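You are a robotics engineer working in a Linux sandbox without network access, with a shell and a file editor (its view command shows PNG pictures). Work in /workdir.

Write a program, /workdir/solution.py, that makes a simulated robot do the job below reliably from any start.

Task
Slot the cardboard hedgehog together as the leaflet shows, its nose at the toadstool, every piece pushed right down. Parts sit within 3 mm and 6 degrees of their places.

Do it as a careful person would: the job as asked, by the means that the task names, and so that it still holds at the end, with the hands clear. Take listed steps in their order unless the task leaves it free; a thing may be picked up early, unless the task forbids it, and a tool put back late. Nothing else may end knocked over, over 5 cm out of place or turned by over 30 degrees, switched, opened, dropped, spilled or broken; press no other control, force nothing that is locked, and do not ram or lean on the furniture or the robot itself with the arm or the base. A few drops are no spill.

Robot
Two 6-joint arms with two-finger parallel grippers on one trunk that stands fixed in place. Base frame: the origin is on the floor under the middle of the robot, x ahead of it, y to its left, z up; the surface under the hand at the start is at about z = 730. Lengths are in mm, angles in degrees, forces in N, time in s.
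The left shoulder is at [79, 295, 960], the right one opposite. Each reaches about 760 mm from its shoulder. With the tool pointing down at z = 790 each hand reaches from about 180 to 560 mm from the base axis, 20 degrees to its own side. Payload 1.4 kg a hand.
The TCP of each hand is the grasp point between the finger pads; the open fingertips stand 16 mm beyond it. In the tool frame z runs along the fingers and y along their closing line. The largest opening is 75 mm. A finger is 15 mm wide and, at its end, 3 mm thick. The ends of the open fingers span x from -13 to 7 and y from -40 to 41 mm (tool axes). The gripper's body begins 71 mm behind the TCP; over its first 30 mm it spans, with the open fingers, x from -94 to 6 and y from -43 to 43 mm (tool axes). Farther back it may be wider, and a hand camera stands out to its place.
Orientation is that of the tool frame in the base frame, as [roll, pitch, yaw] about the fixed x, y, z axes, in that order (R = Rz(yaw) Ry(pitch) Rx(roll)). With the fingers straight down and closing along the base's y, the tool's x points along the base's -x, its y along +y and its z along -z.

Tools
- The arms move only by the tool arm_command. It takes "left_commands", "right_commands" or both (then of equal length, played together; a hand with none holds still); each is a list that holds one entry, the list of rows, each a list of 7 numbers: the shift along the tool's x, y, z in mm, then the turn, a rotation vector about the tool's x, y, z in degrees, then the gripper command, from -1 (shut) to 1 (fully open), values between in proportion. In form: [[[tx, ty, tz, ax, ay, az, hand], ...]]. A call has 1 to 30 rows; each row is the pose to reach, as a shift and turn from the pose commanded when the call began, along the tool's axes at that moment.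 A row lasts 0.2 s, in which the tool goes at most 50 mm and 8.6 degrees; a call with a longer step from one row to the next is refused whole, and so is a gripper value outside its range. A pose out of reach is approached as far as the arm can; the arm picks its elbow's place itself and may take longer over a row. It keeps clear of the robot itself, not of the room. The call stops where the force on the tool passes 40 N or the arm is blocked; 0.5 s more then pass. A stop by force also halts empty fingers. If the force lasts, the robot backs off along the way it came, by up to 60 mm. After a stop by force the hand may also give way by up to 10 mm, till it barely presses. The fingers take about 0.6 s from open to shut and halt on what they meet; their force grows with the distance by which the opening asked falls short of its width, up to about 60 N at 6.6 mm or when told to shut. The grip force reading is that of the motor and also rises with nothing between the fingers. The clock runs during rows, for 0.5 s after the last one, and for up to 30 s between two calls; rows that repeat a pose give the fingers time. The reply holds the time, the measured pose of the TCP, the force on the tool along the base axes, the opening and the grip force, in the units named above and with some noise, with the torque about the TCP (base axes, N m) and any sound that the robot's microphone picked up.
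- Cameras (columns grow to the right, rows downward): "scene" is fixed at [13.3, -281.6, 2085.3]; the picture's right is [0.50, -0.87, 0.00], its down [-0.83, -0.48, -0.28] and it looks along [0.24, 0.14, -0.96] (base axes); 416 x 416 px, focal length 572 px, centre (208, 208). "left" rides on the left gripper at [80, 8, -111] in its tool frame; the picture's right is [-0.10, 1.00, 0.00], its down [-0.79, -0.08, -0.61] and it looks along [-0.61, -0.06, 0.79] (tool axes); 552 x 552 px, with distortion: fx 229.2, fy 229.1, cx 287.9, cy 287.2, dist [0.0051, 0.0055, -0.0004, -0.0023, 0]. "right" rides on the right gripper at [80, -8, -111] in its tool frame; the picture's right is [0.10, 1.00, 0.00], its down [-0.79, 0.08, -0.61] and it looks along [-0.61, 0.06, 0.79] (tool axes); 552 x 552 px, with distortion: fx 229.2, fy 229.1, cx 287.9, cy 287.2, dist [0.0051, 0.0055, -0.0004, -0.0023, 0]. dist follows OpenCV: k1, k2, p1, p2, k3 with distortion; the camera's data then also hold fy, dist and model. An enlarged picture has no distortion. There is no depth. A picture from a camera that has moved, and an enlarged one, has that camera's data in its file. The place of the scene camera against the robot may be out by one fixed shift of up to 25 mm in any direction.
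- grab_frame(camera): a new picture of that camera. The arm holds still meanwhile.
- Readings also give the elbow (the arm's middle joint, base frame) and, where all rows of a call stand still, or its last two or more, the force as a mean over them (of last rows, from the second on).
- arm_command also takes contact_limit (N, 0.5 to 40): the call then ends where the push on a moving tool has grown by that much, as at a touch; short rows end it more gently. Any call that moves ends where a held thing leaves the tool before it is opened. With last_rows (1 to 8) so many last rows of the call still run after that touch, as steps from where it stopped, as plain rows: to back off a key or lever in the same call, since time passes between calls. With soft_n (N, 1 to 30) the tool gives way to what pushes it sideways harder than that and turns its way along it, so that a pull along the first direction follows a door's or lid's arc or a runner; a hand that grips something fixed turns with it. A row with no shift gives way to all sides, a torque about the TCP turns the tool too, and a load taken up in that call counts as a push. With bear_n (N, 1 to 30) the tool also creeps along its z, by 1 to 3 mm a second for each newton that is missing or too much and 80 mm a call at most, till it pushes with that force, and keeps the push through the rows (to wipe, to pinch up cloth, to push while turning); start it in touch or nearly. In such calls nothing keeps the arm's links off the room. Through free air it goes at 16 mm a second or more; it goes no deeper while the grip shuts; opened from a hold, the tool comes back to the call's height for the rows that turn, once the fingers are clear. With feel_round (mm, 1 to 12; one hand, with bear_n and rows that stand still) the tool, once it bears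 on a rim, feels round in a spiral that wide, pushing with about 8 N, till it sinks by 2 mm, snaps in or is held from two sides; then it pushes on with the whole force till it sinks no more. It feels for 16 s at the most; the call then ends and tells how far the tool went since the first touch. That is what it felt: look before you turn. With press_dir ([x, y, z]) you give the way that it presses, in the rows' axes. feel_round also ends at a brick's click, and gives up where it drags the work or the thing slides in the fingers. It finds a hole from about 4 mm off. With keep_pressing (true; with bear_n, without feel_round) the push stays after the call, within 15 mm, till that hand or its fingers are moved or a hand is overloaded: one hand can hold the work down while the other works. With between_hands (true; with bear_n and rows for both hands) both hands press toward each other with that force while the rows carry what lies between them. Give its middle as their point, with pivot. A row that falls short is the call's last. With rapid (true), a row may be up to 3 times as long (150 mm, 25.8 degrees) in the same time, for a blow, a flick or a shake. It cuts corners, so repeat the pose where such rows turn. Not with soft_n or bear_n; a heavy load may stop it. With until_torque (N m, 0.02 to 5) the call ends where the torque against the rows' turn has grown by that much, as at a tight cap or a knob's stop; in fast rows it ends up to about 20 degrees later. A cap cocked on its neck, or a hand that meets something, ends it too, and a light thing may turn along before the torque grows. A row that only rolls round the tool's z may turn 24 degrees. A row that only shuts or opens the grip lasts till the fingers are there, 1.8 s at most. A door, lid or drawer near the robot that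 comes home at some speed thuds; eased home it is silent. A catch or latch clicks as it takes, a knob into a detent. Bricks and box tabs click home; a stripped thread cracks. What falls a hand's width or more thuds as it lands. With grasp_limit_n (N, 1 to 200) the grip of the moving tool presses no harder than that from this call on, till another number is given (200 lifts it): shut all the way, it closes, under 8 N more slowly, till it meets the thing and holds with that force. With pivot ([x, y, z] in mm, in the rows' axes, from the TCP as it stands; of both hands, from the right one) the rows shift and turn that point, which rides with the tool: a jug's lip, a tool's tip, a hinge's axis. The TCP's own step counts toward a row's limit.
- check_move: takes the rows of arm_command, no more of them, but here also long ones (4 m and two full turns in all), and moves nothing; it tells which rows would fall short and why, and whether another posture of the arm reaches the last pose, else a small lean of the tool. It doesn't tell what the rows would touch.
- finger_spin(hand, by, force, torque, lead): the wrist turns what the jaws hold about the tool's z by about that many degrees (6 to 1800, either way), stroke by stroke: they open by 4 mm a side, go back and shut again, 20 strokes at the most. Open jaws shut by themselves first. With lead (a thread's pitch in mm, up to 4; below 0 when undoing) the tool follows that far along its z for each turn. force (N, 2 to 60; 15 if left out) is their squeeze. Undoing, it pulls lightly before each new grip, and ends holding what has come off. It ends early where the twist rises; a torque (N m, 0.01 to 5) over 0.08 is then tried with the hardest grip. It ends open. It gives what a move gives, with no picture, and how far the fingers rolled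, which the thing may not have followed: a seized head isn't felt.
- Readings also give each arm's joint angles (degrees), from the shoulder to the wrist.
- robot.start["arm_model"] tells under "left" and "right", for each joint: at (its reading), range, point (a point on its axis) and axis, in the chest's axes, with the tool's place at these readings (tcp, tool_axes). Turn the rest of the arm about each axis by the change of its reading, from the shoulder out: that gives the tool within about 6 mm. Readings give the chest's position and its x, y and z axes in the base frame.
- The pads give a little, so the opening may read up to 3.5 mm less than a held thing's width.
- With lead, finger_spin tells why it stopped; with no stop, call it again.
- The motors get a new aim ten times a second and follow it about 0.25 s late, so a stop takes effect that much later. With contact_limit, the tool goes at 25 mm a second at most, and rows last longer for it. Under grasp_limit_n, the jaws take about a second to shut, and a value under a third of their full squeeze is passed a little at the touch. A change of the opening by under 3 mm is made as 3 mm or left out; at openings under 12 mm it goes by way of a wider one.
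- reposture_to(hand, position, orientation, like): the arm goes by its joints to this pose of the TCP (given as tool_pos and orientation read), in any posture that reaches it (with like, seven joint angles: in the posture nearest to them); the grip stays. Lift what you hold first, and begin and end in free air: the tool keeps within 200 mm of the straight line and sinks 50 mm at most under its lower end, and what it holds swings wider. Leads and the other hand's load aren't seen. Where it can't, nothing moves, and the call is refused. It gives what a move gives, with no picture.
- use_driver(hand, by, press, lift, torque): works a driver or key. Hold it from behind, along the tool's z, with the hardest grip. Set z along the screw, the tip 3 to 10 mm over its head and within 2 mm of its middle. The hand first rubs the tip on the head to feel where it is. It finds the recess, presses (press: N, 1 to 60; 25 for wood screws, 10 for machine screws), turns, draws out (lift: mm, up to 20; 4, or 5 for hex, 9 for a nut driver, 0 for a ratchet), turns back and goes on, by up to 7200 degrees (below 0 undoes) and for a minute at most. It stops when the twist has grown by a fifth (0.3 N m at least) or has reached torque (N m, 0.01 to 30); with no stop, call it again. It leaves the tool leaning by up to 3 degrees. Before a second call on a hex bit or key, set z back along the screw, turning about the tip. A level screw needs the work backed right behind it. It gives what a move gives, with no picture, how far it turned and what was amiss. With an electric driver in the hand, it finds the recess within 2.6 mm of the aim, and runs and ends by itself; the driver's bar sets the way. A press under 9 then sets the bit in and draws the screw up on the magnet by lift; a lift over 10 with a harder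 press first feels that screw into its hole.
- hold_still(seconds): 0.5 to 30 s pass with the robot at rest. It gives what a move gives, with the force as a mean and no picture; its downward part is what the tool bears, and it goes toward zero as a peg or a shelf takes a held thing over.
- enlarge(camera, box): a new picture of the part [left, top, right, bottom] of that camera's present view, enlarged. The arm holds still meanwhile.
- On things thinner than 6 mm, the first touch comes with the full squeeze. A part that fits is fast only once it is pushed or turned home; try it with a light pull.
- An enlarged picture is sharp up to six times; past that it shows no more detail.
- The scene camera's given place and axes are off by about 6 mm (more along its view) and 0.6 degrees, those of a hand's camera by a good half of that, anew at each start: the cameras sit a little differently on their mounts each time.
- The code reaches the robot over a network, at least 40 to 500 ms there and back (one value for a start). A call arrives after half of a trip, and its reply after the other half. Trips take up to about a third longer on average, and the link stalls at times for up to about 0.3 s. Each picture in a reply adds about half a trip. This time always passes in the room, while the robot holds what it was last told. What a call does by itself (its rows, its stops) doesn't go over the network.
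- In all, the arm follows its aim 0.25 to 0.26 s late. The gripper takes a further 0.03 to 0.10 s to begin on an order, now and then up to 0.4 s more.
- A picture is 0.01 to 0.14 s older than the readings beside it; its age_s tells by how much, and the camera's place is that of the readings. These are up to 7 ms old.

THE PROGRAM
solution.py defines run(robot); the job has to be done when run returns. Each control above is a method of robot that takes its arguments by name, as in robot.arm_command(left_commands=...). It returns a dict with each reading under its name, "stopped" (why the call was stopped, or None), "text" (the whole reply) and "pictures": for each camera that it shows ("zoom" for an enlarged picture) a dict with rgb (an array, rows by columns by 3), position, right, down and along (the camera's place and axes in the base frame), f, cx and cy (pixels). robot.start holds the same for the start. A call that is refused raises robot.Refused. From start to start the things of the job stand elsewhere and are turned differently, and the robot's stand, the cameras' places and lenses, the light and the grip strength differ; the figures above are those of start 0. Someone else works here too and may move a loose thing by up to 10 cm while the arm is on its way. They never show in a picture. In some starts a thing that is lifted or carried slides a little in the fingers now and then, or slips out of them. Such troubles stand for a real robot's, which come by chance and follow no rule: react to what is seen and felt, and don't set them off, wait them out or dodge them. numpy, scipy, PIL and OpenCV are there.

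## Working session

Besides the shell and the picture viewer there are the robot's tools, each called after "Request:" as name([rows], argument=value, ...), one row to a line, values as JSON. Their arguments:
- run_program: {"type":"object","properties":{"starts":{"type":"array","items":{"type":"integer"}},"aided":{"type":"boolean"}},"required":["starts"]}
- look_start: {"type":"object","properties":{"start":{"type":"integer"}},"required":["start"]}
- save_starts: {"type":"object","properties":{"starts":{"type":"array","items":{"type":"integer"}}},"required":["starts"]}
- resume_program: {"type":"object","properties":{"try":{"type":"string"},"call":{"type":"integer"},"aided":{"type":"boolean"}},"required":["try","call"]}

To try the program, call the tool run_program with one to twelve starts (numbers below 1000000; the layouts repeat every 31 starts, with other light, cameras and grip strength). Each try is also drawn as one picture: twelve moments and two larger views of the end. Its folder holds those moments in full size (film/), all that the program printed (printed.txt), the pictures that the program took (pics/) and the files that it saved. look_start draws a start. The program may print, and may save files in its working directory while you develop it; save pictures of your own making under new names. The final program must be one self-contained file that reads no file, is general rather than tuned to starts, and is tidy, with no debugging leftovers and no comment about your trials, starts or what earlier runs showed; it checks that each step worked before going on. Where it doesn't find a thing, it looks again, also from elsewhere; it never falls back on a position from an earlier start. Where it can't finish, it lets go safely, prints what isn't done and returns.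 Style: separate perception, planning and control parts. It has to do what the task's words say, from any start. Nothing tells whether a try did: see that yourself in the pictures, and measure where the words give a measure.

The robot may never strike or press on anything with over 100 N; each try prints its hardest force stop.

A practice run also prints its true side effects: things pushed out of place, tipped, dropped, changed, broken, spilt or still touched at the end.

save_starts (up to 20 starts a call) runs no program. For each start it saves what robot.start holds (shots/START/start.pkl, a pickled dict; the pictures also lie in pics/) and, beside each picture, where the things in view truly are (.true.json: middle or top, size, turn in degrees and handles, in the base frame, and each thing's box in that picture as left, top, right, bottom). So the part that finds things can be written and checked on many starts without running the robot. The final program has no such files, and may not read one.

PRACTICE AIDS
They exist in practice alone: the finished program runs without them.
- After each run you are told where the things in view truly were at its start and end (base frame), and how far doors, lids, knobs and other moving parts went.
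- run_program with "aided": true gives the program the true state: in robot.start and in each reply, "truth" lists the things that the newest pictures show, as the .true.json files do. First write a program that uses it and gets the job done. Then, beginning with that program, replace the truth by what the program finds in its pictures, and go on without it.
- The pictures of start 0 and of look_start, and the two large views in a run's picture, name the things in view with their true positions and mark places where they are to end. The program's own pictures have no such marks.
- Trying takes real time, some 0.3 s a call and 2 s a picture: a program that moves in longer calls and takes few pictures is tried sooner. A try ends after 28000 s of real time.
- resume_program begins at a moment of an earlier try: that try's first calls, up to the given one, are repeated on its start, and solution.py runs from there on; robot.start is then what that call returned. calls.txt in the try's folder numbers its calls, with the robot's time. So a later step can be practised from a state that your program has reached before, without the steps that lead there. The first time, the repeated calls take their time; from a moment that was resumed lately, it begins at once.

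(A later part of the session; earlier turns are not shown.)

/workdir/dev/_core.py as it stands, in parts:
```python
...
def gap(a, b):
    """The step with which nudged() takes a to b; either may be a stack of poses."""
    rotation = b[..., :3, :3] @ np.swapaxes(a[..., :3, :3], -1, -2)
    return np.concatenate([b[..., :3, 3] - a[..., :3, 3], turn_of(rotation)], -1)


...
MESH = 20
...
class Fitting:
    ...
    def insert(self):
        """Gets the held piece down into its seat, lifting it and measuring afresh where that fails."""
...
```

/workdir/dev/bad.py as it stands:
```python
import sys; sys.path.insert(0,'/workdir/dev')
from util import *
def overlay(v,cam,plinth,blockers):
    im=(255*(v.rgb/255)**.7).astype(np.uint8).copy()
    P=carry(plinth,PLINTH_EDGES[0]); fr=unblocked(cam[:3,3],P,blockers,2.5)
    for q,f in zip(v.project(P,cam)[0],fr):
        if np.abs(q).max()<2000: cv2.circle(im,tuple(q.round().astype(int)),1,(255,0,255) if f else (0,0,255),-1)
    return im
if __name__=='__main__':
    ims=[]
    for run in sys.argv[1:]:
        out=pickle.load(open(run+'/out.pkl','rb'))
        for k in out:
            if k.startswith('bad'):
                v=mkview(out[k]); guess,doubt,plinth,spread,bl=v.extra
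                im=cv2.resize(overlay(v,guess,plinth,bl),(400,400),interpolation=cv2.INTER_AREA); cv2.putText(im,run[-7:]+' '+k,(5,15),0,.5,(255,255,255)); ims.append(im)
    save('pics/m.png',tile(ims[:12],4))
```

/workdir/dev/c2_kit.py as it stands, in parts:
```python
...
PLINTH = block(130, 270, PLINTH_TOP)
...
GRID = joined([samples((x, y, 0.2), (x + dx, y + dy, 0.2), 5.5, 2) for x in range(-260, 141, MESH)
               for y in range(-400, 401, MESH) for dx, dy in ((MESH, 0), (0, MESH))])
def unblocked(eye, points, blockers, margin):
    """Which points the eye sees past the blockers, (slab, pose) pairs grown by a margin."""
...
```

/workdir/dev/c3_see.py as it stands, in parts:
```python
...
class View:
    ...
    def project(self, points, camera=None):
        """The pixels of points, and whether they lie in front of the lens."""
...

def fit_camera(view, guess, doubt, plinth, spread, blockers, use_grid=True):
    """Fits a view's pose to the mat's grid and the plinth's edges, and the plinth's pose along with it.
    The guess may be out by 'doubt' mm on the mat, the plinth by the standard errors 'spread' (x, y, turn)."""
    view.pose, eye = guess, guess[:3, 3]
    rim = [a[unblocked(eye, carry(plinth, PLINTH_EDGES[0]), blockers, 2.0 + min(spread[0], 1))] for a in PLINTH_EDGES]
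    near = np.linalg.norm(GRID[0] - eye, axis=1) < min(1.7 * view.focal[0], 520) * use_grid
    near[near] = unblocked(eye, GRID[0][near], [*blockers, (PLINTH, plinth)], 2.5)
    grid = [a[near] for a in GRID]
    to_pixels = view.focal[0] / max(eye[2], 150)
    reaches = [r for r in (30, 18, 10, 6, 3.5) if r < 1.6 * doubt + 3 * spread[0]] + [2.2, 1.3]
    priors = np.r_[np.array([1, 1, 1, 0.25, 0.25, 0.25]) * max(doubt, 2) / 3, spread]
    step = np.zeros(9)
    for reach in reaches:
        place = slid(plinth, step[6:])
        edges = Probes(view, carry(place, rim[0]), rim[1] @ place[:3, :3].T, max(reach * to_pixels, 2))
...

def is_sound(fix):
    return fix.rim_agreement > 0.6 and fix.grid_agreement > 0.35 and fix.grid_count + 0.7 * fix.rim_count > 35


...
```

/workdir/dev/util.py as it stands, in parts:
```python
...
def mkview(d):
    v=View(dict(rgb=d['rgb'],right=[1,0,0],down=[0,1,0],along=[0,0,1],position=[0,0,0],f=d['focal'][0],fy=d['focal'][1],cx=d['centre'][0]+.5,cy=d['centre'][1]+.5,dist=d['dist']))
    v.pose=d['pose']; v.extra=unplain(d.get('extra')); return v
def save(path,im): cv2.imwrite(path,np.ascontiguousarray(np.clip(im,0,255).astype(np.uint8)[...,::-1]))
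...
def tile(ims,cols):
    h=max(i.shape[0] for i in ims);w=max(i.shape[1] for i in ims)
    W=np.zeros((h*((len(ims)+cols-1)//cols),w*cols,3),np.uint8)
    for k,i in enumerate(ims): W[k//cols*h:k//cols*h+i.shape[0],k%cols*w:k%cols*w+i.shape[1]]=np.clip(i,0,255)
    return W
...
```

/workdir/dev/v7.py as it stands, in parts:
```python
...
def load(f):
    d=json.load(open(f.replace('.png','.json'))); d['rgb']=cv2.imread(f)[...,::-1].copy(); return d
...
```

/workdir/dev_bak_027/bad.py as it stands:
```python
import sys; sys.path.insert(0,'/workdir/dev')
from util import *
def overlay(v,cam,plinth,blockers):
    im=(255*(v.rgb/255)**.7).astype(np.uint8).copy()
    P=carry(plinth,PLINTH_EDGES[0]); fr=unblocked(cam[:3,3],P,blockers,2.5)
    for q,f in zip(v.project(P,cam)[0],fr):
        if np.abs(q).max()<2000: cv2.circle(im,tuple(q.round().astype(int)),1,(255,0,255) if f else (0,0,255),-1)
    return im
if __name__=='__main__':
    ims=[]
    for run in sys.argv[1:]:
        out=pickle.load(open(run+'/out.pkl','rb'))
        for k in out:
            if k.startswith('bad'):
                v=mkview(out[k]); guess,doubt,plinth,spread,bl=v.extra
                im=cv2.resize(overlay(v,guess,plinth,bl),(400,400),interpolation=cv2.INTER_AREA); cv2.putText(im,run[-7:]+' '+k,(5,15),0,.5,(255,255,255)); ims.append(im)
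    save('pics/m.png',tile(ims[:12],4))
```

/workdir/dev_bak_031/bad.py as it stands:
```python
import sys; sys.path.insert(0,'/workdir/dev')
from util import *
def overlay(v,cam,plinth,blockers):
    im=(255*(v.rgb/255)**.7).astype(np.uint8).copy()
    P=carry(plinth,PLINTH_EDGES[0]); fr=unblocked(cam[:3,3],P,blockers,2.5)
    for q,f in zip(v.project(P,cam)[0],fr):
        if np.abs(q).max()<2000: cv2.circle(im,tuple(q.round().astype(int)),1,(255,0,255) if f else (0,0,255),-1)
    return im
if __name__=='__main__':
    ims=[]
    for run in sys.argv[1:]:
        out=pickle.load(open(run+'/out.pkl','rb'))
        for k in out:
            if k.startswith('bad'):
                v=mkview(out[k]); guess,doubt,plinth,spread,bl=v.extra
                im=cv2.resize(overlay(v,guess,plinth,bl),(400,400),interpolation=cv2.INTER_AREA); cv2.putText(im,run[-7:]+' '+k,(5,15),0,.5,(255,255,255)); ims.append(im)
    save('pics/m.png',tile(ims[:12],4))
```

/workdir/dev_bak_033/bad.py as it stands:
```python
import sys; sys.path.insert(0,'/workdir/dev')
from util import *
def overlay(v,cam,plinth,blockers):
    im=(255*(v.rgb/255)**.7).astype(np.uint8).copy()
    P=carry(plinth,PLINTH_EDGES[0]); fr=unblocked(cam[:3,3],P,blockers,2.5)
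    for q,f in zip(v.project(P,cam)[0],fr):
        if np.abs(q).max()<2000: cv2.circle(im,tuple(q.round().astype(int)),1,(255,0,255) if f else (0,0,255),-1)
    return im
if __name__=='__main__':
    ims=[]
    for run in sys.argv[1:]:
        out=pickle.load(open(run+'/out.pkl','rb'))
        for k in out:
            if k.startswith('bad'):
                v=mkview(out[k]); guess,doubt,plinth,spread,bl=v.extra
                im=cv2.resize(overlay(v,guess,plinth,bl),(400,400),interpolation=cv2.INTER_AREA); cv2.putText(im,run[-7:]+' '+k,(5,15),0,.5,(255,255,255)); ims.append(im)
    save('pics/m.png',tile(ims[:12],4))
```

```bash
cd /workdir; sed -n 835,890p runs/034_start421/log.txt | grep -v "  J " | cut -c1-170; cat > dev/bad2.py <<'E'
import sys; sys.path.insert(0,'/workdir/dev')
from bad import *
ims=[]
for run,idx in (('runs/034_start421',(1,2)),('runs/034_start424',(0,4))):
    out=pickle.load(open(run+'/out.pkl','rb'))
    ks=[k for k in out if k.startswith('bad')]
    for i in idx:
        v=mkview(out[ks[i]]); guess,doubt,plinth,spread,bl=v.extra
        im=overlay(v,guess,plinth,bl)
        fr=unblocked(guess[:3,3],GRID[0],[*bl,(PLINTH,plinth)],2.5)&(np.linalg.norm(GRID[0]-guess[:3,3],axis=1)<390)
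        for q in v.project(GRID[0][fr],guess)[0]:
            if np.abs(q).max()<2000: im[np.clip(int(round(q[1])),0,551),np.clip(int(round(q[0])),0,551)]=(255,255,0)
        ims.append(im)
save('pics/m.png',tile(ims,2))
E
python3 dev/bad2.py
```

```text
  glided [ 0.  0. 16.] [ 0.1 -0.9 14.9 -0.1 -0.1  0. ] [-0.4, 0.7, -0.6]
  glided [0. 0. 9.] [-1.8 -0.8 11.6 -0.2  0.6 -0. ] [2.2, 0.1, 2.4]
  glided [0. 0. 2.] [-3.6 -0.2 11.   0.   1.1  0.1] [2.0, -0.8, 4.1]
  steered [-0.2 -1.  10.6  0.   0.3 -0.1] [-3.0, -1.1, 2.1]
  steered [-2.  -0.7  9.3  0.6  0.8  0. ] [-1.8, -0.7, 6.9]
right look [ 1.7 -0.1  1.1 -0.4 -0.8  0.1] doubt 8.3 3.5 0 37 1.0 0.71 [8.9 0.8 0.4]
  at [-1.4  1.5  9.1  1.3  0.4  0.1] [-1.8, -0.7, 6.9]
  steered [-1.6  1.2 10.9  0.3  0.4  0.2] [-3.0, 0.7, 0.2]
RETRY
left look [ 0.  -0.1  0.2 -0.  -0.   0. ] doubt 3.0 0.5 55 152 1.0 0.93 [8.9 0.9 0.4]
right look [-0.3 -0.2 -0.9 -0.5  0.3 -0.2] doubt 3.4 3.4 0 49 1.0 0.72 [8.9 0.9 0.4]
  at [-0.1  2.1 34.7  0.1 -0.1  0.2] [-6.1, -0.1, -2.0]
measure apple [ 2.3 -0.  -0.5 -0.5  0.9 -0.1] [0.74 0.72] []
  glided [ 0.  0. 30.] [ 2.7  0.8 25.5 -0.2 -0.4 -0. ] [2.7, -0.1, -0.1]
  glided [ 0.  0. 30.] [ 1.2  0.1 27.  -0.3 -0.1 -0.1] [1.5, -0.3, -0.2]
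  glided [ 0.  0. 30.] [ 0.5  0.7 30.3  0.2 -0.1 -0.1] [1.8, -1.1, 0.1]
right look [ 0.2 -0.5  0.   0.  -0.1  0.1] doubt 3.1 0.5 0 58 1.0 0.7 [8.9 0.9 0.4]
  at [ 1.   0.8 30.3  0.3 -0.1 -0. ] [1.8, -1.1, 0.1]
  glided [ 0.  0. 23.] [-0.5 -0.3 23.3 -0.  -0.1 -0.1] [0.9, -0.6, 0.3]
  glided [ 0.  0. 16.] [ 0.5  0.2 18.8  0.1 -0.1 -0.1] [0.2, 0.6, 0.9]
  glided [0. 0. 9.] [ 0.7  0.6  9.   0.1 -0.1 -0.1] [3.3, 0.4, 1.0]
  glided [0. 0. 2.] [ 0.1 -0.1  0.6 -0.3 -0.   0.3] [-0.6, -0.7, -0.6]
  steered [ 0.3 -0.6 -2.1 -0.3 -0.3 -0.1] [1.1, 0.0, 3.1]
   again [((0), (34), (1.0), (0.56)), ((1), (31), (0.64), (0.59))]
right look UNSOUND 3.4
  at [ 0.3 -0.6 -2.1 -0.3 -0.3 -0.1] [1.1, 0.0, 3.1]
  steered [-1.3 -0.1 -1.3  0.1  0.4  0.3] [1.6, 0.8, 0.7]
left look [-0.2 -0.3  0.  -0.  -0.1  0. ] doubt 3.0 0.4 54 150 1.0 0.91 [8.9 0.9 0.4]
right look [-0.   0.1  0.5  0.  -0.   0.1] doubt 3.2 0.6 0 48 1.0 0.62 [8.9 0.9 0.4]
measure apple [-0.3 -0.1 -0.9  0.2 -0.4  0.1] [0.42 0.77] []
SITS apple [-0.1  0.3 -0.9 -0.3 -0.2  0.1] [0.42 0.77]
```

View /workdir/pics/m.png

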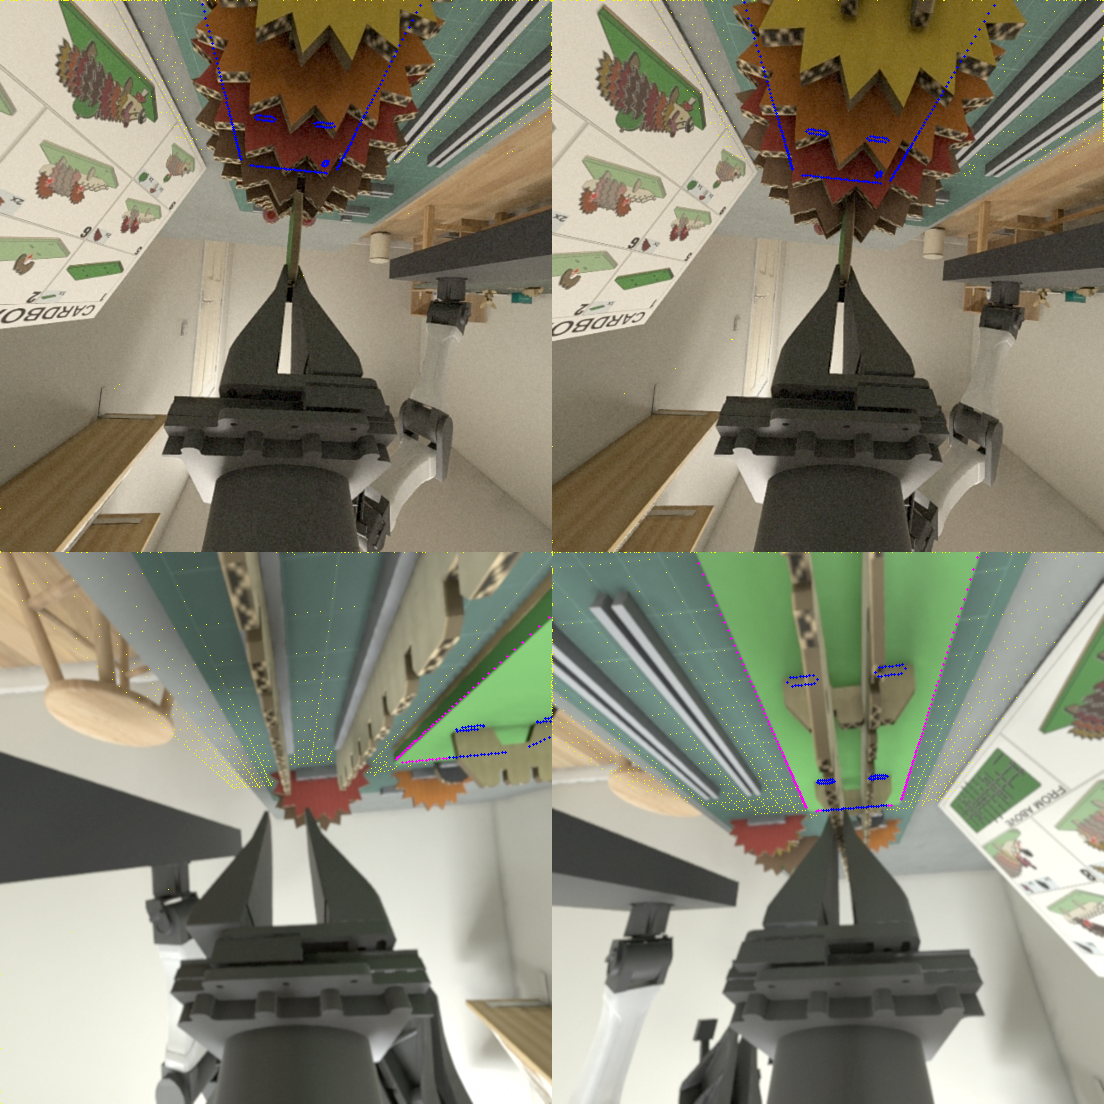

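```bash
cd /workdir; cat > dev/g2.py <<'E'
import sys; sys.path.insert(0,'/workdir/dev')
from util import *
import _core, re
src=open('dev/c3_see.py').read()
i=src.index('def fit_camera'); j=src.index('def is_sound')
body=src[i:j]
old="    near = np.linalg.norm(GRID[0] - eye, axis=1) < min(1.7 * view.focal[0], 520) * use_grid\n"
new=old+"    near &= view.focal[0] * MESH * eye[2] > TH * np.linalg.norm(GRID[0] - eye, axis=1) * np.linalg.norm(np.cross(GRID[0] - eye, GRID[1]), axis=1)\n"
exec(body.replace(old,new),_core.__dict__)
B=[]
for run in sorted(glob.glob('runs/03[234]_*')):
    out=pickle.load(open(run+'/out.pkl','rb'))
    B+=[(run[5:8]+run[-3:],k,mkview(out[k])) for k in out if k.startswith('bad')]
for run,k,v in B:
    guess,doubt,plinth,spread,bl=v.extra; bl=[tuple(b) for b in bl]; row=[]
    for TH in (0,5,7,9):
        _core.TH=TH
        f=_core.fit_camera(v,guess,doubt,plinth,np.array(spread),bl)
        row.append(f'{"OK" if is_sound(f) else "--"} {f.rim_count:3d} {f.grid_count:3d} {f.rim_agreement:.2f} {f.grid_agreement:.2f} {np.linalg.norm(gap(guess,f.camera)[:3]):4.1f}')
    print(run,int(v.focal[0]),round(doubt),'|'.join(row))
E
python3 dev/g2.py
```

```text
032105 229 7 OK  98   0 1.00 1.00  0.6|OK  98   0 1.00 1.00  0.6|OK  98   0 1.00 1.00  0.6|OK  98   0 1.00 1.00  0.6
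032105 229 3 --   0  25 1.00 0.68  0.5|--   0  25 1.00 0.68  0.5|--   0  23 1.00 0.83  0.4|--   0  10 1.00 0.93  0.4
032105 229 3 --   0  25 1.00 0.65  0.5|--   0  25 1.00 0.65  0.5|--   0  23 1.00 0.83  0.5|--   0  10 1.00 0.93  0.4
032105 229 3 --   0  25 1.00 0.68  0.8|--   0  25 1.00 0.68  0.8|--   0  20 1.00 0.75  0.6|--   0   8 1.00 0.79  0.5
032105 229 3 --   0  25 1.00 0.72  0.4|--   0  25 1.00 0.72  0.4|--   0  21 1.00 0.79  0.4|--   0   8 1.00 0.85  0.5
032105 229 3 --   0  23 1.00 0.64  0.9|--   0  23 1.00 0.64  0.9|--   0  20 1.00 0.75  0.7|--   0   8 1.00 0.79  0.7
032105 229 6 OK  98   0 1.00 1.00  0.3|OK  98   0 1.00 1.00  0.3|OK  98   0 1.00 1.00  0.3|OK  98   0 1.00 1.00  0.3
032105 229 3 --   0  24 1.00 0.71  0.6|--   0  24 1.00 0.71  0.6|--   0  19 1.00 0.79  0.6|--   0  11 1.00 1.00  0.6
032105 229 3 --   0  26 1.00 0.68  0.9|--   0  26 1.00 0.68  0.9|--   0  23 1.00 0.83  0.9|--   0   8 1.00 0.79  0.6
032105 229 3 --   0  25 1.00 0.71  0.2|--   0  25 1.00 0.71  0.2|--   0  21 1.00 0.83  0.5|--   0  10 1.00 0.87  0.8
032105 229 3 --   0  24 1.00 0.72  0.6|--   0  24 1.00 0.72  0.6|--   0  18 1.00 0.71  0.4|--   0   7 1.00 0.77  0.4
032105 229 3 --   0  21 1.00 0.67  0.9|--   0  21 1.00 0.67  0.9|--   0  18 1.00 0.79  0.5|--   0   8 1.00 0.85  0.7
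032105 229 6 OK  98   0 1.00 1.00  0.1|OK  98   0 1.00 1.00  0.1|OK  98   0 1.00 1.00  0.1|OK  98   0 1.00 1.00  0.1
032105 229 3 --   0  26 1.00 0.70  0.6|--   0  26 1.00 0.70  0.6|--   0  23 1.00 0.83  0.6|--   0  11 1.00 0.86  0.6
032105 229 3 --   0  27 1.00 0.80  0.9|--   0  27 1.00 0.80  0.9|--   0  20 1.00 0.83  0.9|--   0  10 1.00 0.93  1.0
032105 229 3 --   0  26 1.00 0.71  0.6|--   0  26 1.00 0.71  0.6|--   0  22 1.00 0.83  0.6|--   0   9 1.00 0.92  0.9
032105 229 3 --   0  26 1.00 0.75  1.0|--   0  26 1.00 0.75  1.0|--   0  22 1.00 0.87  0.8|--   0  10 1.00 1.00  1.0
032105 229 3 --   0  22 1.00 0.71  0.6|--   0  22 1.00 0.71  0.6|--   0  18 1.00 0.71  0.8|--   0  10 1.00 0.93  0.7
032105 229 6 OK  98   0 1.00 1.00  0.2|OK  98   0 1.00 1.00  0.2|OK  98   0 1.00 1.00  0.2|OK  98   0 1.00 1.00  0.2
032105 229 3 --   0  22 1.00 0.72  0.5|--   0  22 1.00 0.72  0.5|--   0  19 1.00 0.79  0.5|--   0  10 1.00 0.93  0.4
032105 229 3 --   0  21 1.00 0.56  0.8|--   0  21 1.00 0.56  0.8|--   0  18 1.00 0.62  0.8|--   0   6 1.00 0.64  0.5
032105 229 3 --   0  22 1.00 0.70  0.6|--   0  22 1.00 0.70  0.6|--   0  16 1.00 0.71  0.5|--   0   7 1.00 0.71  0.7
032105 229 3 --   0  21 1.00 0.68  1.0|--   0  21 1.00 0.68  1.0|--   0  18 1.00 0.75  1.0|--   0   8 1.00 0.85  0.6
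032105 229 3 --   0  23 1.00 0.75  0.6|--   0  23 1.00 0.75  0.6|--   0  19 1.00 0.79  0.5|--   0   9 1.00 0.92  0.7
032110 229 4 --  27  30 0.80 0.20  2.8|--  27  30 0.80 0.20  2.8|--  27  30 0.80 0.20  2.8|--  27  30 0.80 0.26  2.8
032110 229 6 OK  62   0 1.00 1.00  0.2|OK  62   0 1.00 1.00  0.2|OK  62   0 1.00 1.00  0.2|OK  62   0 1.00 1.00  0.2
032113 229 3 --  35 210 0.50 0.67  1.0|--  35 210 0.50 0.67  1.0|--  35 201 0.50 0.68  1.0|--  35 197 0.50 0.69  1.0
032113 229 6 OK  66   0 1.00 1.00  0.5|OK  66   0 1.00 1.00  0.5|OK  66   0 1.00 1.00  0.5|OK  66   0 1.00 1.00  0.5
032123 229 7 OK  98   0 1.00 1.00  1.2|OK  98   0 1.00 1.00  1.2|OK  98   0 1.00 1.00  1.2|OK  98   0 1.00 1.00  1.2
032123 229 6 OK  30 230 1.00 0.92  0.8|OK  30 230 1.00 0.92  0.8|OK  30 230 1.00 0.92  0.8|OK  30 228 1.00 0.92  0.8
032123 229 7 OK  98   0 1.00 1.00  0.4|OK  98   0 1.00 1.00  0.4|OK  98   0 1.00 1.00  0.4|OK  98   0 1.00 1.00  0.4
032123 229 7 OK  30 234 1.00 0.87  1.8|OK  30 234 1.00 0.87  1.8|OK  30 234 1.00 0.87  1.8|OK  30 233 1.00 0.87  1.8
032123 229 7 OK  98   0 1.00 1.00  0.4|OK  98   0 1.00 1.00  0.4|OK  98   0 1.00 1.00  0.4|OK  98   0 1.00 1.00  0.4
032123 229 7 OK  30 233 1.00 0.90  1.7|OK  30 233 1.00 0.90  1.7|OK  30 233 1.00 0.90  1.7|OK  30 231 1.00 0.90  1.8
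032123 229 7 OK  98   0 1.00 1.00  0.6|OK  98   0 1.00 1.00  0.6|OK  98   0 1.00 1.00  0.6|OK  98   0 1.00 1.00  0.6
032123 229 7 OK  30 238 1.00 0.90  1.3|OK  30 238 1.00 0.90  1.3|OK  30 238 1.00 0.90  1.3|OK  30 235 1.00 0.90  1.3
032193 229 6 OK  31 210 1.00 0.77  1.5|OK  31 210 1.00 0.77  1.5|OK  31 210 1.00 0.77  1.5|OK  31 203 1.00 0.79  1.5
032193 229 7 OK  31 222 1.00 0.80  2.1|OK  31 222 1.00 0.80  2.1|OK  31 222 1.00 0.80  2.1|OK  31 216 1.00 0.82  2.1
032193 229 7 OK  31 223 1.00 0.77  2.1|OK  31 223 1.00 0.77  2.1|OK  31 223 1.00 0.77  2.1|OK  31 218 1.00 0.83  2.1
032193 229 7 OK  31 229 1.00 0.77  1.4|OK  31 229 1.00 0.77  1.4|OK  31 229 1.00 0.77  1.4|OK  31 228 1.00 0.84  1.4
032200 229 6 OK  58   0 1.00 1.00  0.1|OK  58   0 1.00 1.00  0.1|OK  58   0 1.00 1.00  0.1|OK  58   0 1.00 1.00  0.1
032200 229 4 --  45 206 0.86 0.30  0.5|OK  45 189 0.86 0.61  0.5|OK  45 184 0.86 0.68  0.5|OK  45 178 0.87 0.75  0.5
032200 229 4 --  44 181 0.80 0.28  0.9|OK  44 172 0.80 0.59  0.9|OK  44 172 0.80 0.65  0.9|OK  44 164 0.80 0.70  0.9
032200 229 3 --   0  30 1.00 0.49  0.6|--   0  30 1.00 0.49  0.6|--   0  29 1.00 0.49  0.7|--   0  21 1.00 0.64  0.9
032200 229 3 --   0  17 1.00 0.47  0.8|--   0  17 1.00 0.47  0.8|--   0  16 1.00 0.58  0.9|--   0   7 1.00 0.60  0.6
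032201 229 3 --  33 212 0.44 0.64  0.6|--  33 212 0.44 0.64  0.6|--  33 208 0.44 0.75  0.6|--  33 206 0.44 0.82  0.6
032201 229 6 OK  81   0 1.00 1.00  1.4|OK  81   0 1.00 1.00  1.4|OK  81   0 1.00 1.00  1.4|OK  81   0 1.00 1.00  1.4
032202 229 6 OK  66   0 1.00 1.00  1.0|OK  66   0 1.00 1.00  1.0|OK  66   0 1.00 1.00  1.0|OK  66   0 1.00 1.00  1.0
032205 229 6 OK  65   0 1.00 1.00  0.8|OK  65   0 1.00 1.00  0.8|OK  65   0 1.00 1.00  0.8|OK  65   0 1.00 1.00  0.8
032205 229 4 --  56 208 0.90 0.28  0.4|OK  56 203 0.90 0.50  0.4|OK  56 196 0.90 0.67  0.4|OK  56 193 0.90 0.73  0.4
032205 229 4 --  58 187 0.92 0.29  0.5|OK  58 178 0.92 0.55  0.5|OK  58 176 0.92 0.62  0.5|OK  58 174 0.92 0.69  0.5
032205 229 3 --   0  24 1.00 0.55  1.0|--   0  24 1.00 0.55  1.0|--   0  20 1.00 0.57  0.7|--   0  15 1.00 0.70  1.0
032208 229 7 OK  60   0 1.00 1.00  0.6|OK  60   0 1.00 1.00  0.6|OK  60   0 1.00 1.00  0.6|OK  60   0 1.00 1.00  0.6
032218 229 7 OK  59   0 1.00 1.00  0.4|OK  59   0 1.00 1.00  0.4|OK  59   0 1.00 1.00  0.4|OK  59   0 1.00 1.00  0.4
032t93 229 6 OK  75   0 1.00 1.00  0.7|OK  75   0 1.00 1.00  0.7|OK  75   0 1.00 1.00  0.7|OK  75   0 1.00 1.00  0.7
033105 229 3 --   0  31 1.00 0.65  1.2|--   0  31 1.00 0.65  1.2|--   0  25 1.00 0.65  1.2|--   0  17 1.00 0.85  1.3
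033123 229 3 --   0  33 1.00 0.64  0.8|--   0  33 1.00 0.64  0.8|--   0  28 1.00 0.63  0.8|--   0  17 1.00 0.73  0.5
033303 229 3 --  62 254 0.95 0.34  0.2|OK  62 239 0.95 0.65  0.2|OK  61 226 0.95 0.76  0.2|OK  61 217 0.95 0.80  0.3
034405 229 3 --   0  32 1.00 0.64  0.8|--   0  32 1.00 0.64  0.8|--   0  26 1.00 0.66  0.6|--   0  16 1.00 0.76  0.7
034411 229 3 --   0  22 1.00 0.57  1.1|--   0  22 1.00 0.57  1.1|--   0  19 1.00 0.58  1.0|--   0  12 1.00 0.62  0.8
034413 229 9 --   0  43 1.00 0.18  1.2|--   0  43 1.00 0.18  1.2|--   0  43 1.00 0.18  1.2|--   0  37 1.00 0.27  1.2
034413 229 9 --   0  48 1.00 0.20  3.1|--   0  48 1.00 0.20  3.1|--   0  47 1.00 0.21  2.9|--   0  36 1.00 0.23  1.4
034416 229 3 --   0  34 1.00 0.64  0.8|--   0  34 1.00 0.64  0.8|--   0  27 1.00 0.66  0.8|--   0  12 1.00 0.58  0.5
034421 229 8 --   0  42 1.00 0.32  4.6|--   0  42 1.00 0.32  4.6|--   0  42 1.00 0.32  4.6|--   0  31 1.00 0.38  4.6
034421 229 8 --   0  41 1.00 0.23  1.5|--   0  41 1.00 0.23  1.5|--   0  41 1.00 0.29  3.7|--   0  32 1.00 0.39  1.4
034421 229 8 --   0  29 1.00 0.69  1.2|--   0  29 1.00 0.69  1.2|--   0  27 1.00 0.73  1.1|--   0  19 1.00 0.79  1.9
034421 229 8 --   0  36 1.00 0.21  3.2|--   0  36 1.00 0.21  3.2|--   0  37 1.00 0.25  4.0|--   0  31 1.00 0.48  2.2
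034421 229 8 --   0  36 1.00 0.19  2.3|--   0  36 1.00 0.19  2.3|--   0  36 1.00 0.24  1.7|--   0  28 1.00 0.41  1.3
034421 229 8 --   0  30 1.00 0.63  1.1|--   0  30 1.00 0.63  1.1|--   0  30 1.00 0.73  1.3|--   0  18 1.00 0.78  1.1
034421 229 8 --   0  36 1.00 0.28  3.4|--   0  36 1.00 0.28  3.4|--   0  37 1.00 0.32  2.1|--   0  26 1.00 0.40  2.7
034421 229 8 --   0  39 1.00 0.29  2.5|--   0  39 1.00 0.29  2.5|--   0  38 1.00 0.29  3.6|--   0  31 1.00 0.45  4.9
034421 229 3 --   0  34 1.00 0.56  0.5|--   0  34 1.00 0.56  0.5|--   0  32 1.00 0.60  0.5|--   0  22 1.00 0.57  0.8
034424 229 7 --  56 122 1.00 0.26  0.5|--  56 121 1.00 0.30  0.5|OK  56 121 1.00 0.44  0.5|OK  56 115 1.00 0.43  0.5
034424 229 3 --   0  51 1.00 0.30  0.2|OK   0  51 1.00 0.45  0.2|OK   0  51 1.00 0.50  0.2|OK   0  51 1.00 0.66  0.2
034424 229 3 --  57  59 1.00 0.28  0.7|OK  57  59 1.00 0.38  0.7|OK  57  59 1.00 0.44  0.7|OK  57  59 1.00 0.54  0.7
034424 229 3 --  89  98 1.00 0.32  0.4|--  89  98 1.00 0.33  0.4|OK  89  97 1.00 0.48  0.4|OK  89  93 1.00 0.58  0.5
034424 229 5 -- 131 168 1.00 0.31  1.0|-- 131 168 1.00 0.31  1.0|OK 131 168 1.00 0.42  1.0|OK 131 161 1.00 0.50  1.0
034424 229 5 -- 131 173 1.00 0.34  0.8|-- 131 173 1.00 0.34  0.8|OK 131 173 1.00 0.46  0.8|OK 131 162 1.00 0.52  0.9
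034424 229 5 -- 131 171 1.00 0.34  0.8|-- 131 171 1.00 0.34  0.8|OK 131 171 1.00 0.46  0.8|OK 131 165 1.00 0.55  0.8
034424 229 5 -- 132 162 1.00 0.31  1.1|-- 132 162 1.00 0.31  1.1|OK 132 162 1.00 0.43  1.1|OK 132 160 1.00 0.55  1.1
034424 229 4 -- 137 146 1.00 0.29  0.4|-- 137 146 1.00 0.31  0.4|OK 137 143 1.00 0.43  0.4|OK 137 141 1.00 0.53  0.4
034424 229 5 -- 128 187 1.00 0.34  0.7|-- 128 187 1.00 0.34  0.7|OK 128 184 1.00 0.43  0.7|OK 128 179 1.00 0.51  0.7
```

```bash
cd /workdir; for s in 405 411 416; do echo == $s; awk '/===== nose/{c=1} /SITS nose/{if(c)print; c=0} c' runs/034_start$s/log.txt | grep -v "  J " | tail -n +7 | cut -c1-130; done; awk '/===== leg arch left/{c=1} /SITS leg/{if(c)print; c=0} c' runs/034_start416/log.txt | grep -v "  J " | tail -n +7 | cut -c1-130 | head -40
```

```text
== 405
right look [ 0.2 -0.3  0.   0.  -0.   0.1] doubt 3.1 0.4 32 216 1.0 0.74 [10.2  0.8 -0. ]
took [-0.3  0.  -0.2 -0.1  0.1  0.1] 4.3 [-0.1, 0.3, 0.0]
left look [-1.1 -0.8  1.3  0.3 -0.1  0.2] doubt 3.0 0.4 124 223 1.0 0.83 [10.1  0.6 -0. ]
right look [ 0.5 -0.4 -1.3 -0.6 -0.  -0. ] doubt 5.7 2.5 36 171 1.0 0.91 [10.1  0.3 -0. ]
  at [-0.2 -0.6 35.4  0.2  0.1 -0.2] [0.0, -0.6, 1.5]
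measure nose [-0.2 -0.1 -0.2  0.1 -0.1  0.1] [0.71 0.69] []
  glided [ 0.  0. 23.] [-1.8 -0.3 24.7 -0.   0.3 -0.1] [-1.8, -0.9, 0.7]
  glided [ 0.  0. 23.] [-0.6 -0.8 24.  -0.   0.2  0. ] [0.2, -0.9, 0.1]
  glided [ 0.  0. 23.] [ 1.1  1.3 20.  -0.  -0.2 -0. ] [2.3, 3.4, 0.0]
right look [-0.9  0.1  0.1 -0.   0.1  0.2] doubt 3.2 1.7 49 179 0.77 0.91 [10.1  0.  -0. ]
  at [ 2.2  0.5 19.7 -0.  -0.3  0.1] [2.3, 3.4, 0.0]
  glided [ 0.  0. 23.] [ 1.4  1.3 21.2  0.  -0.4 -0.1] [-1.4, -0.7, 0.6]
  glided [ 0.  0. 23.] [-1.1 -0.2 21.6 -0.   0.2 -0. ] [0.7, 1.2, 0.6]
  glided [ 0.  0. 23.] [ 0.8  0.8 20.9  0.3 -0.2  0. ] [0.2, 0.4, -1.9]
right look [ 0.8 -0.7  0.3  0.1  0.1 -0.1] doubt 3.0 1.0 44 167 0.8 0.89 [10.1 -0.1  0. ]
  at [ 0.1  1.5 21.1  0.2 -0.2 -0.1] [0.2, 0.4, -1.9]
  glided [ 0.  0. 23.] [ 1.  -0.2 21.7  0.2 -0.2 -0.1] [0.5, 0.7, -0.3]
  glided [ 0.  0. 23.] [-0.7  0.2 23.5  0.2 -0.   0.2] [5.4, 5.8, -0.7]
right look [-0.3  0.  -0.7 -0.  -0.1  0.1] doubt 3.0 0.6 42 171 0.88 0.91 [10.2 -0.2 -0. ]
  at [-0.4 -0.1 22.9  0.2  0.   0.3] [5.4, 5.8, -0.7]
  glided [ 0.  0. 16.] [ 0.1 -0.2 17.8 -0.2  0.  -0.1] [0.2, 1.1, 0.7]
  glided [0. 0. 9.] [ 0.2  0.2 11.7 -0.3  0.2 -0.1] [0.0, -0.1, 1.0]
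  glided [0. 0. 2.] [-0.6 -0.6  4.5 -0.2  0.5 -0.2] [-1.6, -1.1, 0.6]
right look [ 0.8 -0.7  1.2  0.1  0.1 -0. ] doubt 3.2 1.1 53 163 0.61 0.87 [10.2 -0.  -0. ]
  at [-1.3  0.1  5.5 -0.3  0.5 -0.2] [-1.6, -1.1, 0.6]
RETRY
left look [-0.2  0.2  0.2  0.  -0.   0. ] doubt 3.0 0.4 125 220 1.0 0.83 [10.1  0.6 -0. ]
right look [-0.4  1.5 -1.1 -0.2 -0.1 -0.2] doubt 3.3 0.6 33 166 0.88 0.9 [10.1  0.2 -0. ]
  at [-1.1  0.4 27.9  0.2  0.2 -0.2] [1.1, 0.5, -0.4]
measure nose [ 0.   0.   0.1  0.  -0.  -0. ] [0.7  0.66] []
  glided [ 0.  0. 23.] [ 0.4 -0.9 23.3  0.2  0.1  0.2] [-0.9, -0.5, -0.3]
  glided [ 0.  0. 23.] [-0.3 -0.2 22.1 -0.1  0.1  0.1] [1.4, 0.8, 0.2]
right look [-0.3 -0.6  0.5  0.   0.   0.1] doubt 3.1 0.5 41 172 0.77 0.91 [10.1  0.1  0. ]
  at [ 0.  -0.1 22.5 -0.2  0.   0.3] [1.4, 0.8, 0.2]
  glided [ 0.  0. 16.] [-0.1 -0.7 18.3 -0.4  0.1 -0.1] [0.8, 0.0, 0.3]
  glided [0. 0. 9.] [ 0.1  0.1  9.4 -0.   0.   0. ] [-0.9, 0.1, -1.2]
  glided [0. 0. 2.] [-0.3 -0.6  3.2 -0.2  0.1 -0. ] [-0.3, -0.4, 0.9]
right look [ 0.6 -0.9  0.   0.1 -0.  -0. ] doubt 3.2 1.2 55 168 0.67 0.87 [10.2  0.1  0. ]
  at [-0.8  0.3  3.4 -0.2  0.1 -0.1] [-0.3, -0.4, 0.9]
left look [-0.1  0.2  0.1 -0.  -0.   0. ] doubt 3.0 0.2 125 219 1.0 0.83 [10.1  0.6 -0. ]
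right look [ 0.1  0.9 -0.5 -0.1 -0.  -0.2] doubt 3.4 0.5 33 167 0.94 0.87 [10.1  0.3 -0. ]
measure nose [-0.8 -0.7 -0.   0.1 -0.1 -0.3] [0.69 0.76] []
SITS nose [ 0.8  0.7 -0.  -0.1  0.1 -0.3] [0.69 0.76]
== 411
right look [-0.   0.1 -0.   0.   0.   0. ] doubt 3.1 0.2 31 195 1.0 0.65 [10.3  0.3 -0. ]
took [ 0.4  0.4  0.1  0.1  0.2 -0.1] 4.4 [-0.8, 0.0, 0.1]
left look [-0.5 -1.2  1.2  0.3 -0.1  0.1] doubt 3.0 0.3 126 221 1.0 0.82 [10.2  0.3  0. ]
right look [-0.7 -0.  -2.1 -0.7  0.  -0.1] doubt 6.6 3.4 36 152 1.0 0.81 [10.2 -0.  -0. ]
  at [ 0.4  0.6 33.4  0.5  0.1 -0.1] [1.2, 0.5, 0.3]
measure nose [-0.4 -0.1 -0.3 -0.  -0.   0.1] [0.82 0.66] []
  glided [ 0.  0. 23.] [ 0.2  0.4 25.2 -0.1 -0.   0.1] [0.3, 0.8, 0.7]
right look [ 0.  -0.4  0.4  0.2  0.   0.1] doubt 3.1 0.8 46 156 0.97 0.83 [10.2 -0.3 -0. ]
  at [ 0.2  0.1 25.6 -0.2 -0.   0.2] [0.3, 0.8, 0.7]
  glided [ 0.  0. 16.] [-0.4  0.3 16.8  0.   0.2 -0.1] [-0.6, -0.4, -0.5]
  glided [0. 0. 9.] [ 0.9  0.4  7.8  0.1  0.  -0.1] [0.0, -0.1, 1.0]
  glided [0. 0. 2.] [-1.1 -0.   4.8 -0.2  0.4 -0.1] [-1.0, -0.7, 1.3]
right look [ 0.2 -0.5  0.1  0.1  0.1 -0. ] doubt 3.2 0.6 62 150 0.83 0.79 [10.3 -0.3  0. ]
  at [-1.2  0.5  4.7 -0.3  0.3 -0.2] [-1.0, -0.7, 1.3]
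RETRY
left look [ 0.   0.   0.1  0.  -0.   0. ] doubt 3.0 0.2 125 224 1.0 0.82 [10.2  0.3  0. ]
right look [ 0.5  0.1 -0.6 -0.2 -0.2 -0.2] doubt 3.3 1.5 37 147 1.0 0.83 [10.2 -0.1  0. ]
  at [-1.9  1.2 28.2  0.2  0.1 -0.3] [-0.3, 0.9, 0.0]
measure nose [-0.   0.  -0.1  0.1  0.1  0. ] [0.78 0.57] []
  glided [ 0.  0. 23.] [ 0.2  0.3 23.8 -0.  -0.2  0.1] [1.0, 1.4, -0.9]
right look [ 0.2 -0.7 -0.   0.1  0.   0. ] doubt 3.1 0.3 49 154 1.0 0.79 [10.2 -0.3  0. ]
  at [-0.   0.5 23.7 -0.1 -0.2  0.1] [1.0, 1.4, -0.9]
  glided [ 0.  0. 16.] [-0.2  0.4 16.8 -0.3 -0.1  0.1] [0.9, 0.3, 0.7]
  glided [0. 0. 9.] [-0.9  0.1 10.9 -0.2  0.3 -0. ] [0.5, 0.9, 0.6]
  glided [0. 0. 2.] [ 0.4 -0.1  2.3 -0.  -0.   0. ] [-0.9, -1.6, 1.0]
right look [ 0.4 -0.3  0.6  0.1  0.1  0. ] doubt 3.2 0.1 60 156 0.78 0.75 [10.3 -0.2  0. ]
  at [ 0.2  0.1  2.7 -0.1 -0.1  0. ] [-0.9, -1.6, 1.0]
left look [ 0.   0.1 -0.  -0.   0.   0. ] doubt 3.0 0.1 125 225 1.0 0.83 [10.2  0.3  0. ]
right look [-0.3  1.  -0.5 -0.2 -0.1 -0. ] doubt 3.5 0.5 35 158 1.0 0.82 [10.2 -0.   0. ]
measure nose [ 0.2 -0.7 -0.1  0.1 -0.1  0.2] [0.79 0.62] []
SITS nose [-0.2  0.7 -0.1 -0.1  0.1  0.2] [0.79 0.62]
== 416
right look [ 0.1 -0.2  0.2  0.   0.1  0. ] doubt 3.1 0.2 31 222 1.0 0.68 [ 9.9  1.  -0. ]
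took [ 0.1 -0.1  0.1 -0.1  0.3 -0.2] 4.3 [-0.3, -0.3, 1.4]
left look [-0.5  0.3  0.6  0.1 -0.1  0. ] doubt 3.0 0.7 124 221 1.0 0.79 [ 9.7  0.8 -0. ]
right look [-1.2  0.6 -1.2 -0.5  0.1  0. ] doubt 5.9 2.4 36 164 1.0 0.88 [ 9.7  0.5 -0. ]
  at [ 0.7 -1.9 35.4  0.2 -0.3  0.2] [-0.2, 0.7, 0.9]
measure nose [-0.  -0.1 -0.2  0.   0.1  0.1] [0.81 0.71] []
  glided [ 0.  0. 23.] [-0.5  0.6 23.6  0.1 -0.1 -0.1] [2.7, 3.7, -0.5]
right look [ 0.  -0.2 -0.3  0.   0.   0. ] doubt 3.1 0.5 41 164 1.0 0.89 [ 9.7  0.3 -0. ]
  at [-0.5  0.6 23.2  0.  -0.1 -0.1] [2.7, 3.7, -0.5]
  glided [ 0.  0. 16.] [-0.1 -0.7 14.   0.   0.2  0. ] [0.7, 0.2, 0.6]
  glided [0. 0. 9.] [-0.7  0.7  9.5  0.  -0.1 -0. ] [-4.2, -4.6, -0.4]
  glided [0. 0. 2.] [-0.4 -0.6  4.3 -0.3  0.1  0. ] [1.6, -0.4, 0.6]
right look [ 0.6 -1.   0.5  0.1 -0.  -0. ] doubt 3.2 1.1 64 161 0.94 0.79 [9.7 0.4 0. ]
  at [-0.9  0.4  4.8 -0.4  0.1 -0. ] [1.6, -0.4, 0.6]
RETRY
left look [-0.2  0.2  0.  -0.  -0.   0. ] doubt 3.0 0.2 125 224 1.0 0.82 [ 9.7  0.8 -0. ]
right look [ 0.   0.4 -0.5 -0.1 -0.  -0.1] doubt 3.3 0.5 37 163 1.0 0.88 [ 9.7  0.4 -0. ]
  at [-0.4  0.5 28.6 -0.   0.1 -0.1] [0.3, 0.5, -1.3]
measure nose [-0.1  0.  -0.   0.  -0.1  0. ] [0.8  0.66] []
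  glided [ 0.  0. 23.] [-0.1  0.3 23.9 -0.  -0.  -0.1] [-1.3, -2.5, -0.1]
right look [ 0.3 -0.3  0.5  0.1 -0.   0.1] doubt 3.1 0.7 39 162 1.0 0.89 [ 9.7  0.3 -0. ]
  at [-0.4  0.2 24.5 -0.1  0.  -0. ] [-1.3, -2.5, -0.1]
  glided [ 0.  0. 16.] [-0.7 -1.1 19.  -0.2  0.2  0. ] [5.3, 4.2, 0.6]
  glided [0. 0. 9.] [ 0.  -0.1  9.8 -0.1  0.1 -0. ] [0.2, 1.4, -0.3]
  glided [0. 0. 2.] [ 0.1  0.7  2.   0.1 -0.1 -0.1] [-0.8, -0.6, 0.5]
right look [-0.7  0.3  0.2  0.1  0.1  0.2] doubt 3.2 1.6 66 165 0.89 0.81 [9.8 0.4 0. ]
  at [ 1.   0.   2.  -0.  -0.2  0.1] [-0.8, -0.6, 0.5]
left look [-0.1  0.2  0.  -0.  -0.   0. ] doubt 3.0 0.2 125 219 1.0 0.79 [ 9.7  0.8 -0. ]
right look [-0.2  0.8 -0.7 -0.1 -0.1 -0. ] doubt 3.5 0.5 35 159 1.0 0.81 [ 9.7  0.5 -0. ]
measure nose [ 0.7 -0.5 -0.1  0.2 -0.2 -0. ] [0.78 0.62] []
SITS nose [-0.7  0.5 -0.1 -0.2  0.2 -0. ] [0.78 0.62]
post right [ -29. -103.  224.] [ 0.19  0.66 -0.73] [ 11.  23.  82.  51.  52. -59.]
right look [-2.9  6.   3.5  0.1  0.  -0.1] doubt 15.2 7.7 202 153 1.0 0.72 [10.2  0.2 -0. ]
right look [-0.2  0.1 -0.   0.  -0.   0. ] doubt 3.0 0.2 202 355 1.0 0.8 [10.1  0.3  0. ]
left look [ 1.5  1.7 -1.5  0.5  0.3 -0.3] doubt 6.6 3.5 223 81 1.0 0.76 [10.2  0.2  0. ]
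  at [ 0.5 -0.1 26.2  0.4  0.  -0.2] [0.6, 0.3, -0.3]
measure leg arch [ 1.2 -0.3  0.  -0.3  0.1  0.1] [0.85 0.84] []
  glided [ 0.  -1.5 15. ] [-1.  -1.5 12.2 -7.6  0.1 -0.2] [1.5, -0.8, -1.1]
  glided [ 0.  -1.5 15. ] [-0.8 -0.9 12.6 -7.7  0.1 -0.3] [1.7, -1.0, -0.3]
  glided [ 0.  -1.5 15. ] [-0.9 -0.7 13.  -8.   0.3  0.1] [-1.5, -0.1, -1.2]
left look [ 0.   0.   0.1 -0.1  0.  -0. ] doubt 4.2 0.3 194 92 1.0 0.79 [10.2  0.1  0. ]
  at [-0.8 -0.8 13.2 -8.1  0.3  0.1] [-1.5, -0.1, -1.2]
  glided [ 0.  -1.5 11.5] [ 1.3 -2.8 13.8 -8.5 -0.3  0. ] [1.5, 0.3, 0.3]
  steered [-0.7  6.  10.8 -7.4  0.1  0.2] [4.6, -3.5, 1.5]
  steered [ 0.   5.1  9.4  0.9 -0.1  0. ] [-1.5, 1.9, 5.6]
RETRY
right look [ 0.2  0.8 -0.2  0.   0.   0.1] doubt 3.0 1.0 204 354 1.0 0.82 [10.2  0.3  0. ]
left look [ 0.2  0.1 -0.4  0.  -0.1  0.1] doubt 4.3 0.7 209 91 1.0 0.77 [10.2  0.2 -0. ]
  at [ 0.7  6.1 23.4  1.3 -0.1  0.2] [-0.5, 0.1, -1.1]
measure leg arch [0. 0. 0. 0. 0. 0.] [0.85 0.84] []
  glided [ 0.  -1.5 15. ] [-0.7 -0.9 14.1 -7.6  0.1 -0.2] [1.4, -1.2, 0.1]
left look [-0.2  0.3  0.3 -0.1  0.1 -0.1] doubt 4.3 0.7 199 85 1.0 0.71 [10.2  0.   0. ]
  at [-1.  -0.9 14.3 -7.7  0.2 -0.4] [1.4, -1.2, 0.1]
  glided [ 0.  -1.5 11.5] [ 0.7 -1.6 12.9 -8.3 -0.2 -0.1] [-0.2, 0.2, 0.4]
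  steered [-0.9  1.1  6.3 -8.3  0.2 -0.1] [2.5, -2.4, 1.3]
  steered [-1.7  0.7 -0.8  0.2  0.1  0.1] [-0.2, 0.2, 1.7]
  steered [-2.2  0.9 -0.9  0.1  0.1 -0.1] [0.8, -0.6, 3.4]
left look [ 1.  -0.6  0.5  0.  -0.3  0.2] doubt 4.1 2.7 176 84 0.99 0.78 [9.8 0.8 0.1]
  at [-0.3  0.2  0.4  0.1 -0.2  0.1] [0.8, -0.6, 3.4]
  steered [ 0.7  0.9  1.4  0.  -0.1  0.2] [-1.1, 1.0, -0.4]
right look [-0.   0.4 -0.2  0.   0.   0. ] doubt 3.0 0.6 200 362 1.0 0.83 [9.8 1.  0. ]
left look [-2.  -0.7 -1.7  0.1 -0.2 -0.1] doubt 3.5 1.7 223 71 1.0 0.66 [9.7 0.8 0.1]
measure leg arch [ 0.   0.1  0.3 -0.   0.   0.1] [0.77 0.72] []
SITS leg arch [ 0.   0.1  0.3 -0.   0.   0.1] [0.77 0.72]
```

```bash
cd /workdir; python3 - <<'E'
import glob,re
for f in sorted(glob.glob('runs/03[234]_*/log.txt')):
    L=open(f).read().split('\n'); cur=''; lastg=None
    for i,l in enumerate(L):
        if l.startswith('====='): cur=' '.join(l.split()[1:3])
        if 'glided' in l: lastg=(i,l)
        if re.match(r'\s+J . 15 ',l) and lastg and lastg[0]==i-1 and 'steered' in L[i+1] and not('flank' in cur and '033_start30' in f):
            nums=lambda s:[[float(x) for x in re.findall(r'-?\d+\.?\d*',p)] for p in re.findall(r'\[([^\]]*)\]',s)]
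            g=nums(lastg[1]); s=nums(L[i+1])
            nxt=[x for x in L[i+2:i+14] if 'glided' in x or 'RETRY' in x or 'SITS' in x][:1]
            print(f[5:17],cur,'aim',g[0][2],'at',g[1][:3],'->',s[0][:3],nxt[0][:50] if nxt else '')
E
```

```text
032_start110 red rib aim 8.2 at [-1.4, 1.0, 11.4] -> [2.1, -1.8, 3.0]   glided [0. 0. 2.] [ 0.1 -0.7 -0.1 -0.1 -0.2  0. 
032_start205 brown rib aim 27.0 at [0.0, 0.9, 30.3] -> [5.3, -2.4, 19.2]   glided [ 0.   0.  20.8] [ 0.8 -0.3 19.8 -0.1 -0.
032_start205 brown rib aim 8.2 at [-0.7, 1.0, 11.8] -> [3.0, -1.4, 3.5]   glided [0. 0. 2.] [ 0.8 -0.6  1.1 -0.1 -0.2  0. 
032_start208 nose right aim 16.0 at [0.4, 0.8, 19.2] -> [2.0, 2.5, 12.5]   glided [0. 0. 9.] [-0.1 -0.   9.8  0.   0.1 -0. 
033_start123 brown rib aim 2.0 at [-0.5, -1.0, 5.4] -> [1.3, -0.9, -0.4] SITS brown rib [-0.7  0.2 -0.3 -0.  -0.1  0.2] [0.
033_start193 brown rib aim 27.0 at [-0.7, 0.7, 30.6] -> [2.2, -2.9, 22.9]   glided [ 0.   0.  20.8] [-0.3 -0.2 19.4  0.1  0.
033_start303 brown rib aim 27.0 at [-1.3, -1.3, 30.1] -> [5.8, 1.3, 22.9]   glided [ 0.   0.  20.8] [ 1.8 -0.7 18.8  0.1 -0.
033_start306 nose right aim 2.0 at [-0.7, -1.4, 5.5] -> [2.0, 0.9, -2.2] SITS nose [-1.2  1.  -0.2 -0.1  0.1  0.4] [0.77 0.
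034_start413 apple right aim 23.0 at [0.7, 1.3, 27.2] -> [4.4, -2.4, 19.5]   glided [ 0.  0. 16.] [ 2.  -0.4 15.4 -0.2 -0.3 -
034_start413 apple right aim 2.0 at [-0.1, -0.5, 5.1] -> [0.2, -1.2, 0.7] SITS apple [ 0.3  0.1 -0.  -0.2 -0.1 -0.2] [0.39 0
034_start421 orange rib aim 8.2 at [1.0, -0.9, 13.2] -> [-2.6, 1.5, 0.8]   glided [0. 0. 2.] [0.3 0.1 0.4 0.1 0.4 0.1] [-1.
034_start421 nose right aim 16.0 at [-0.5, -1.2, 19.5] -> [4.1, 1.1, 12.0]   glided [0. 0. 9.] [ 1.3 -0.1  8.8  0.2 -0.4  0. 
034_start421 apple right aim 2.0 at [-3.1, -0.3, 11.5] -> [-1.8, -0.7, 11.5] RETRY
034_start421 apple right aim 2.0 at [-3.4, -0.3, 11.2] -> [-1.7, -0.4, 11.2] RETRY
034_start421 apple right aim 2.0 at [-3.6, -0.2, 11.0] -> [-0.2, -1.0, 10.6] RETRY
```

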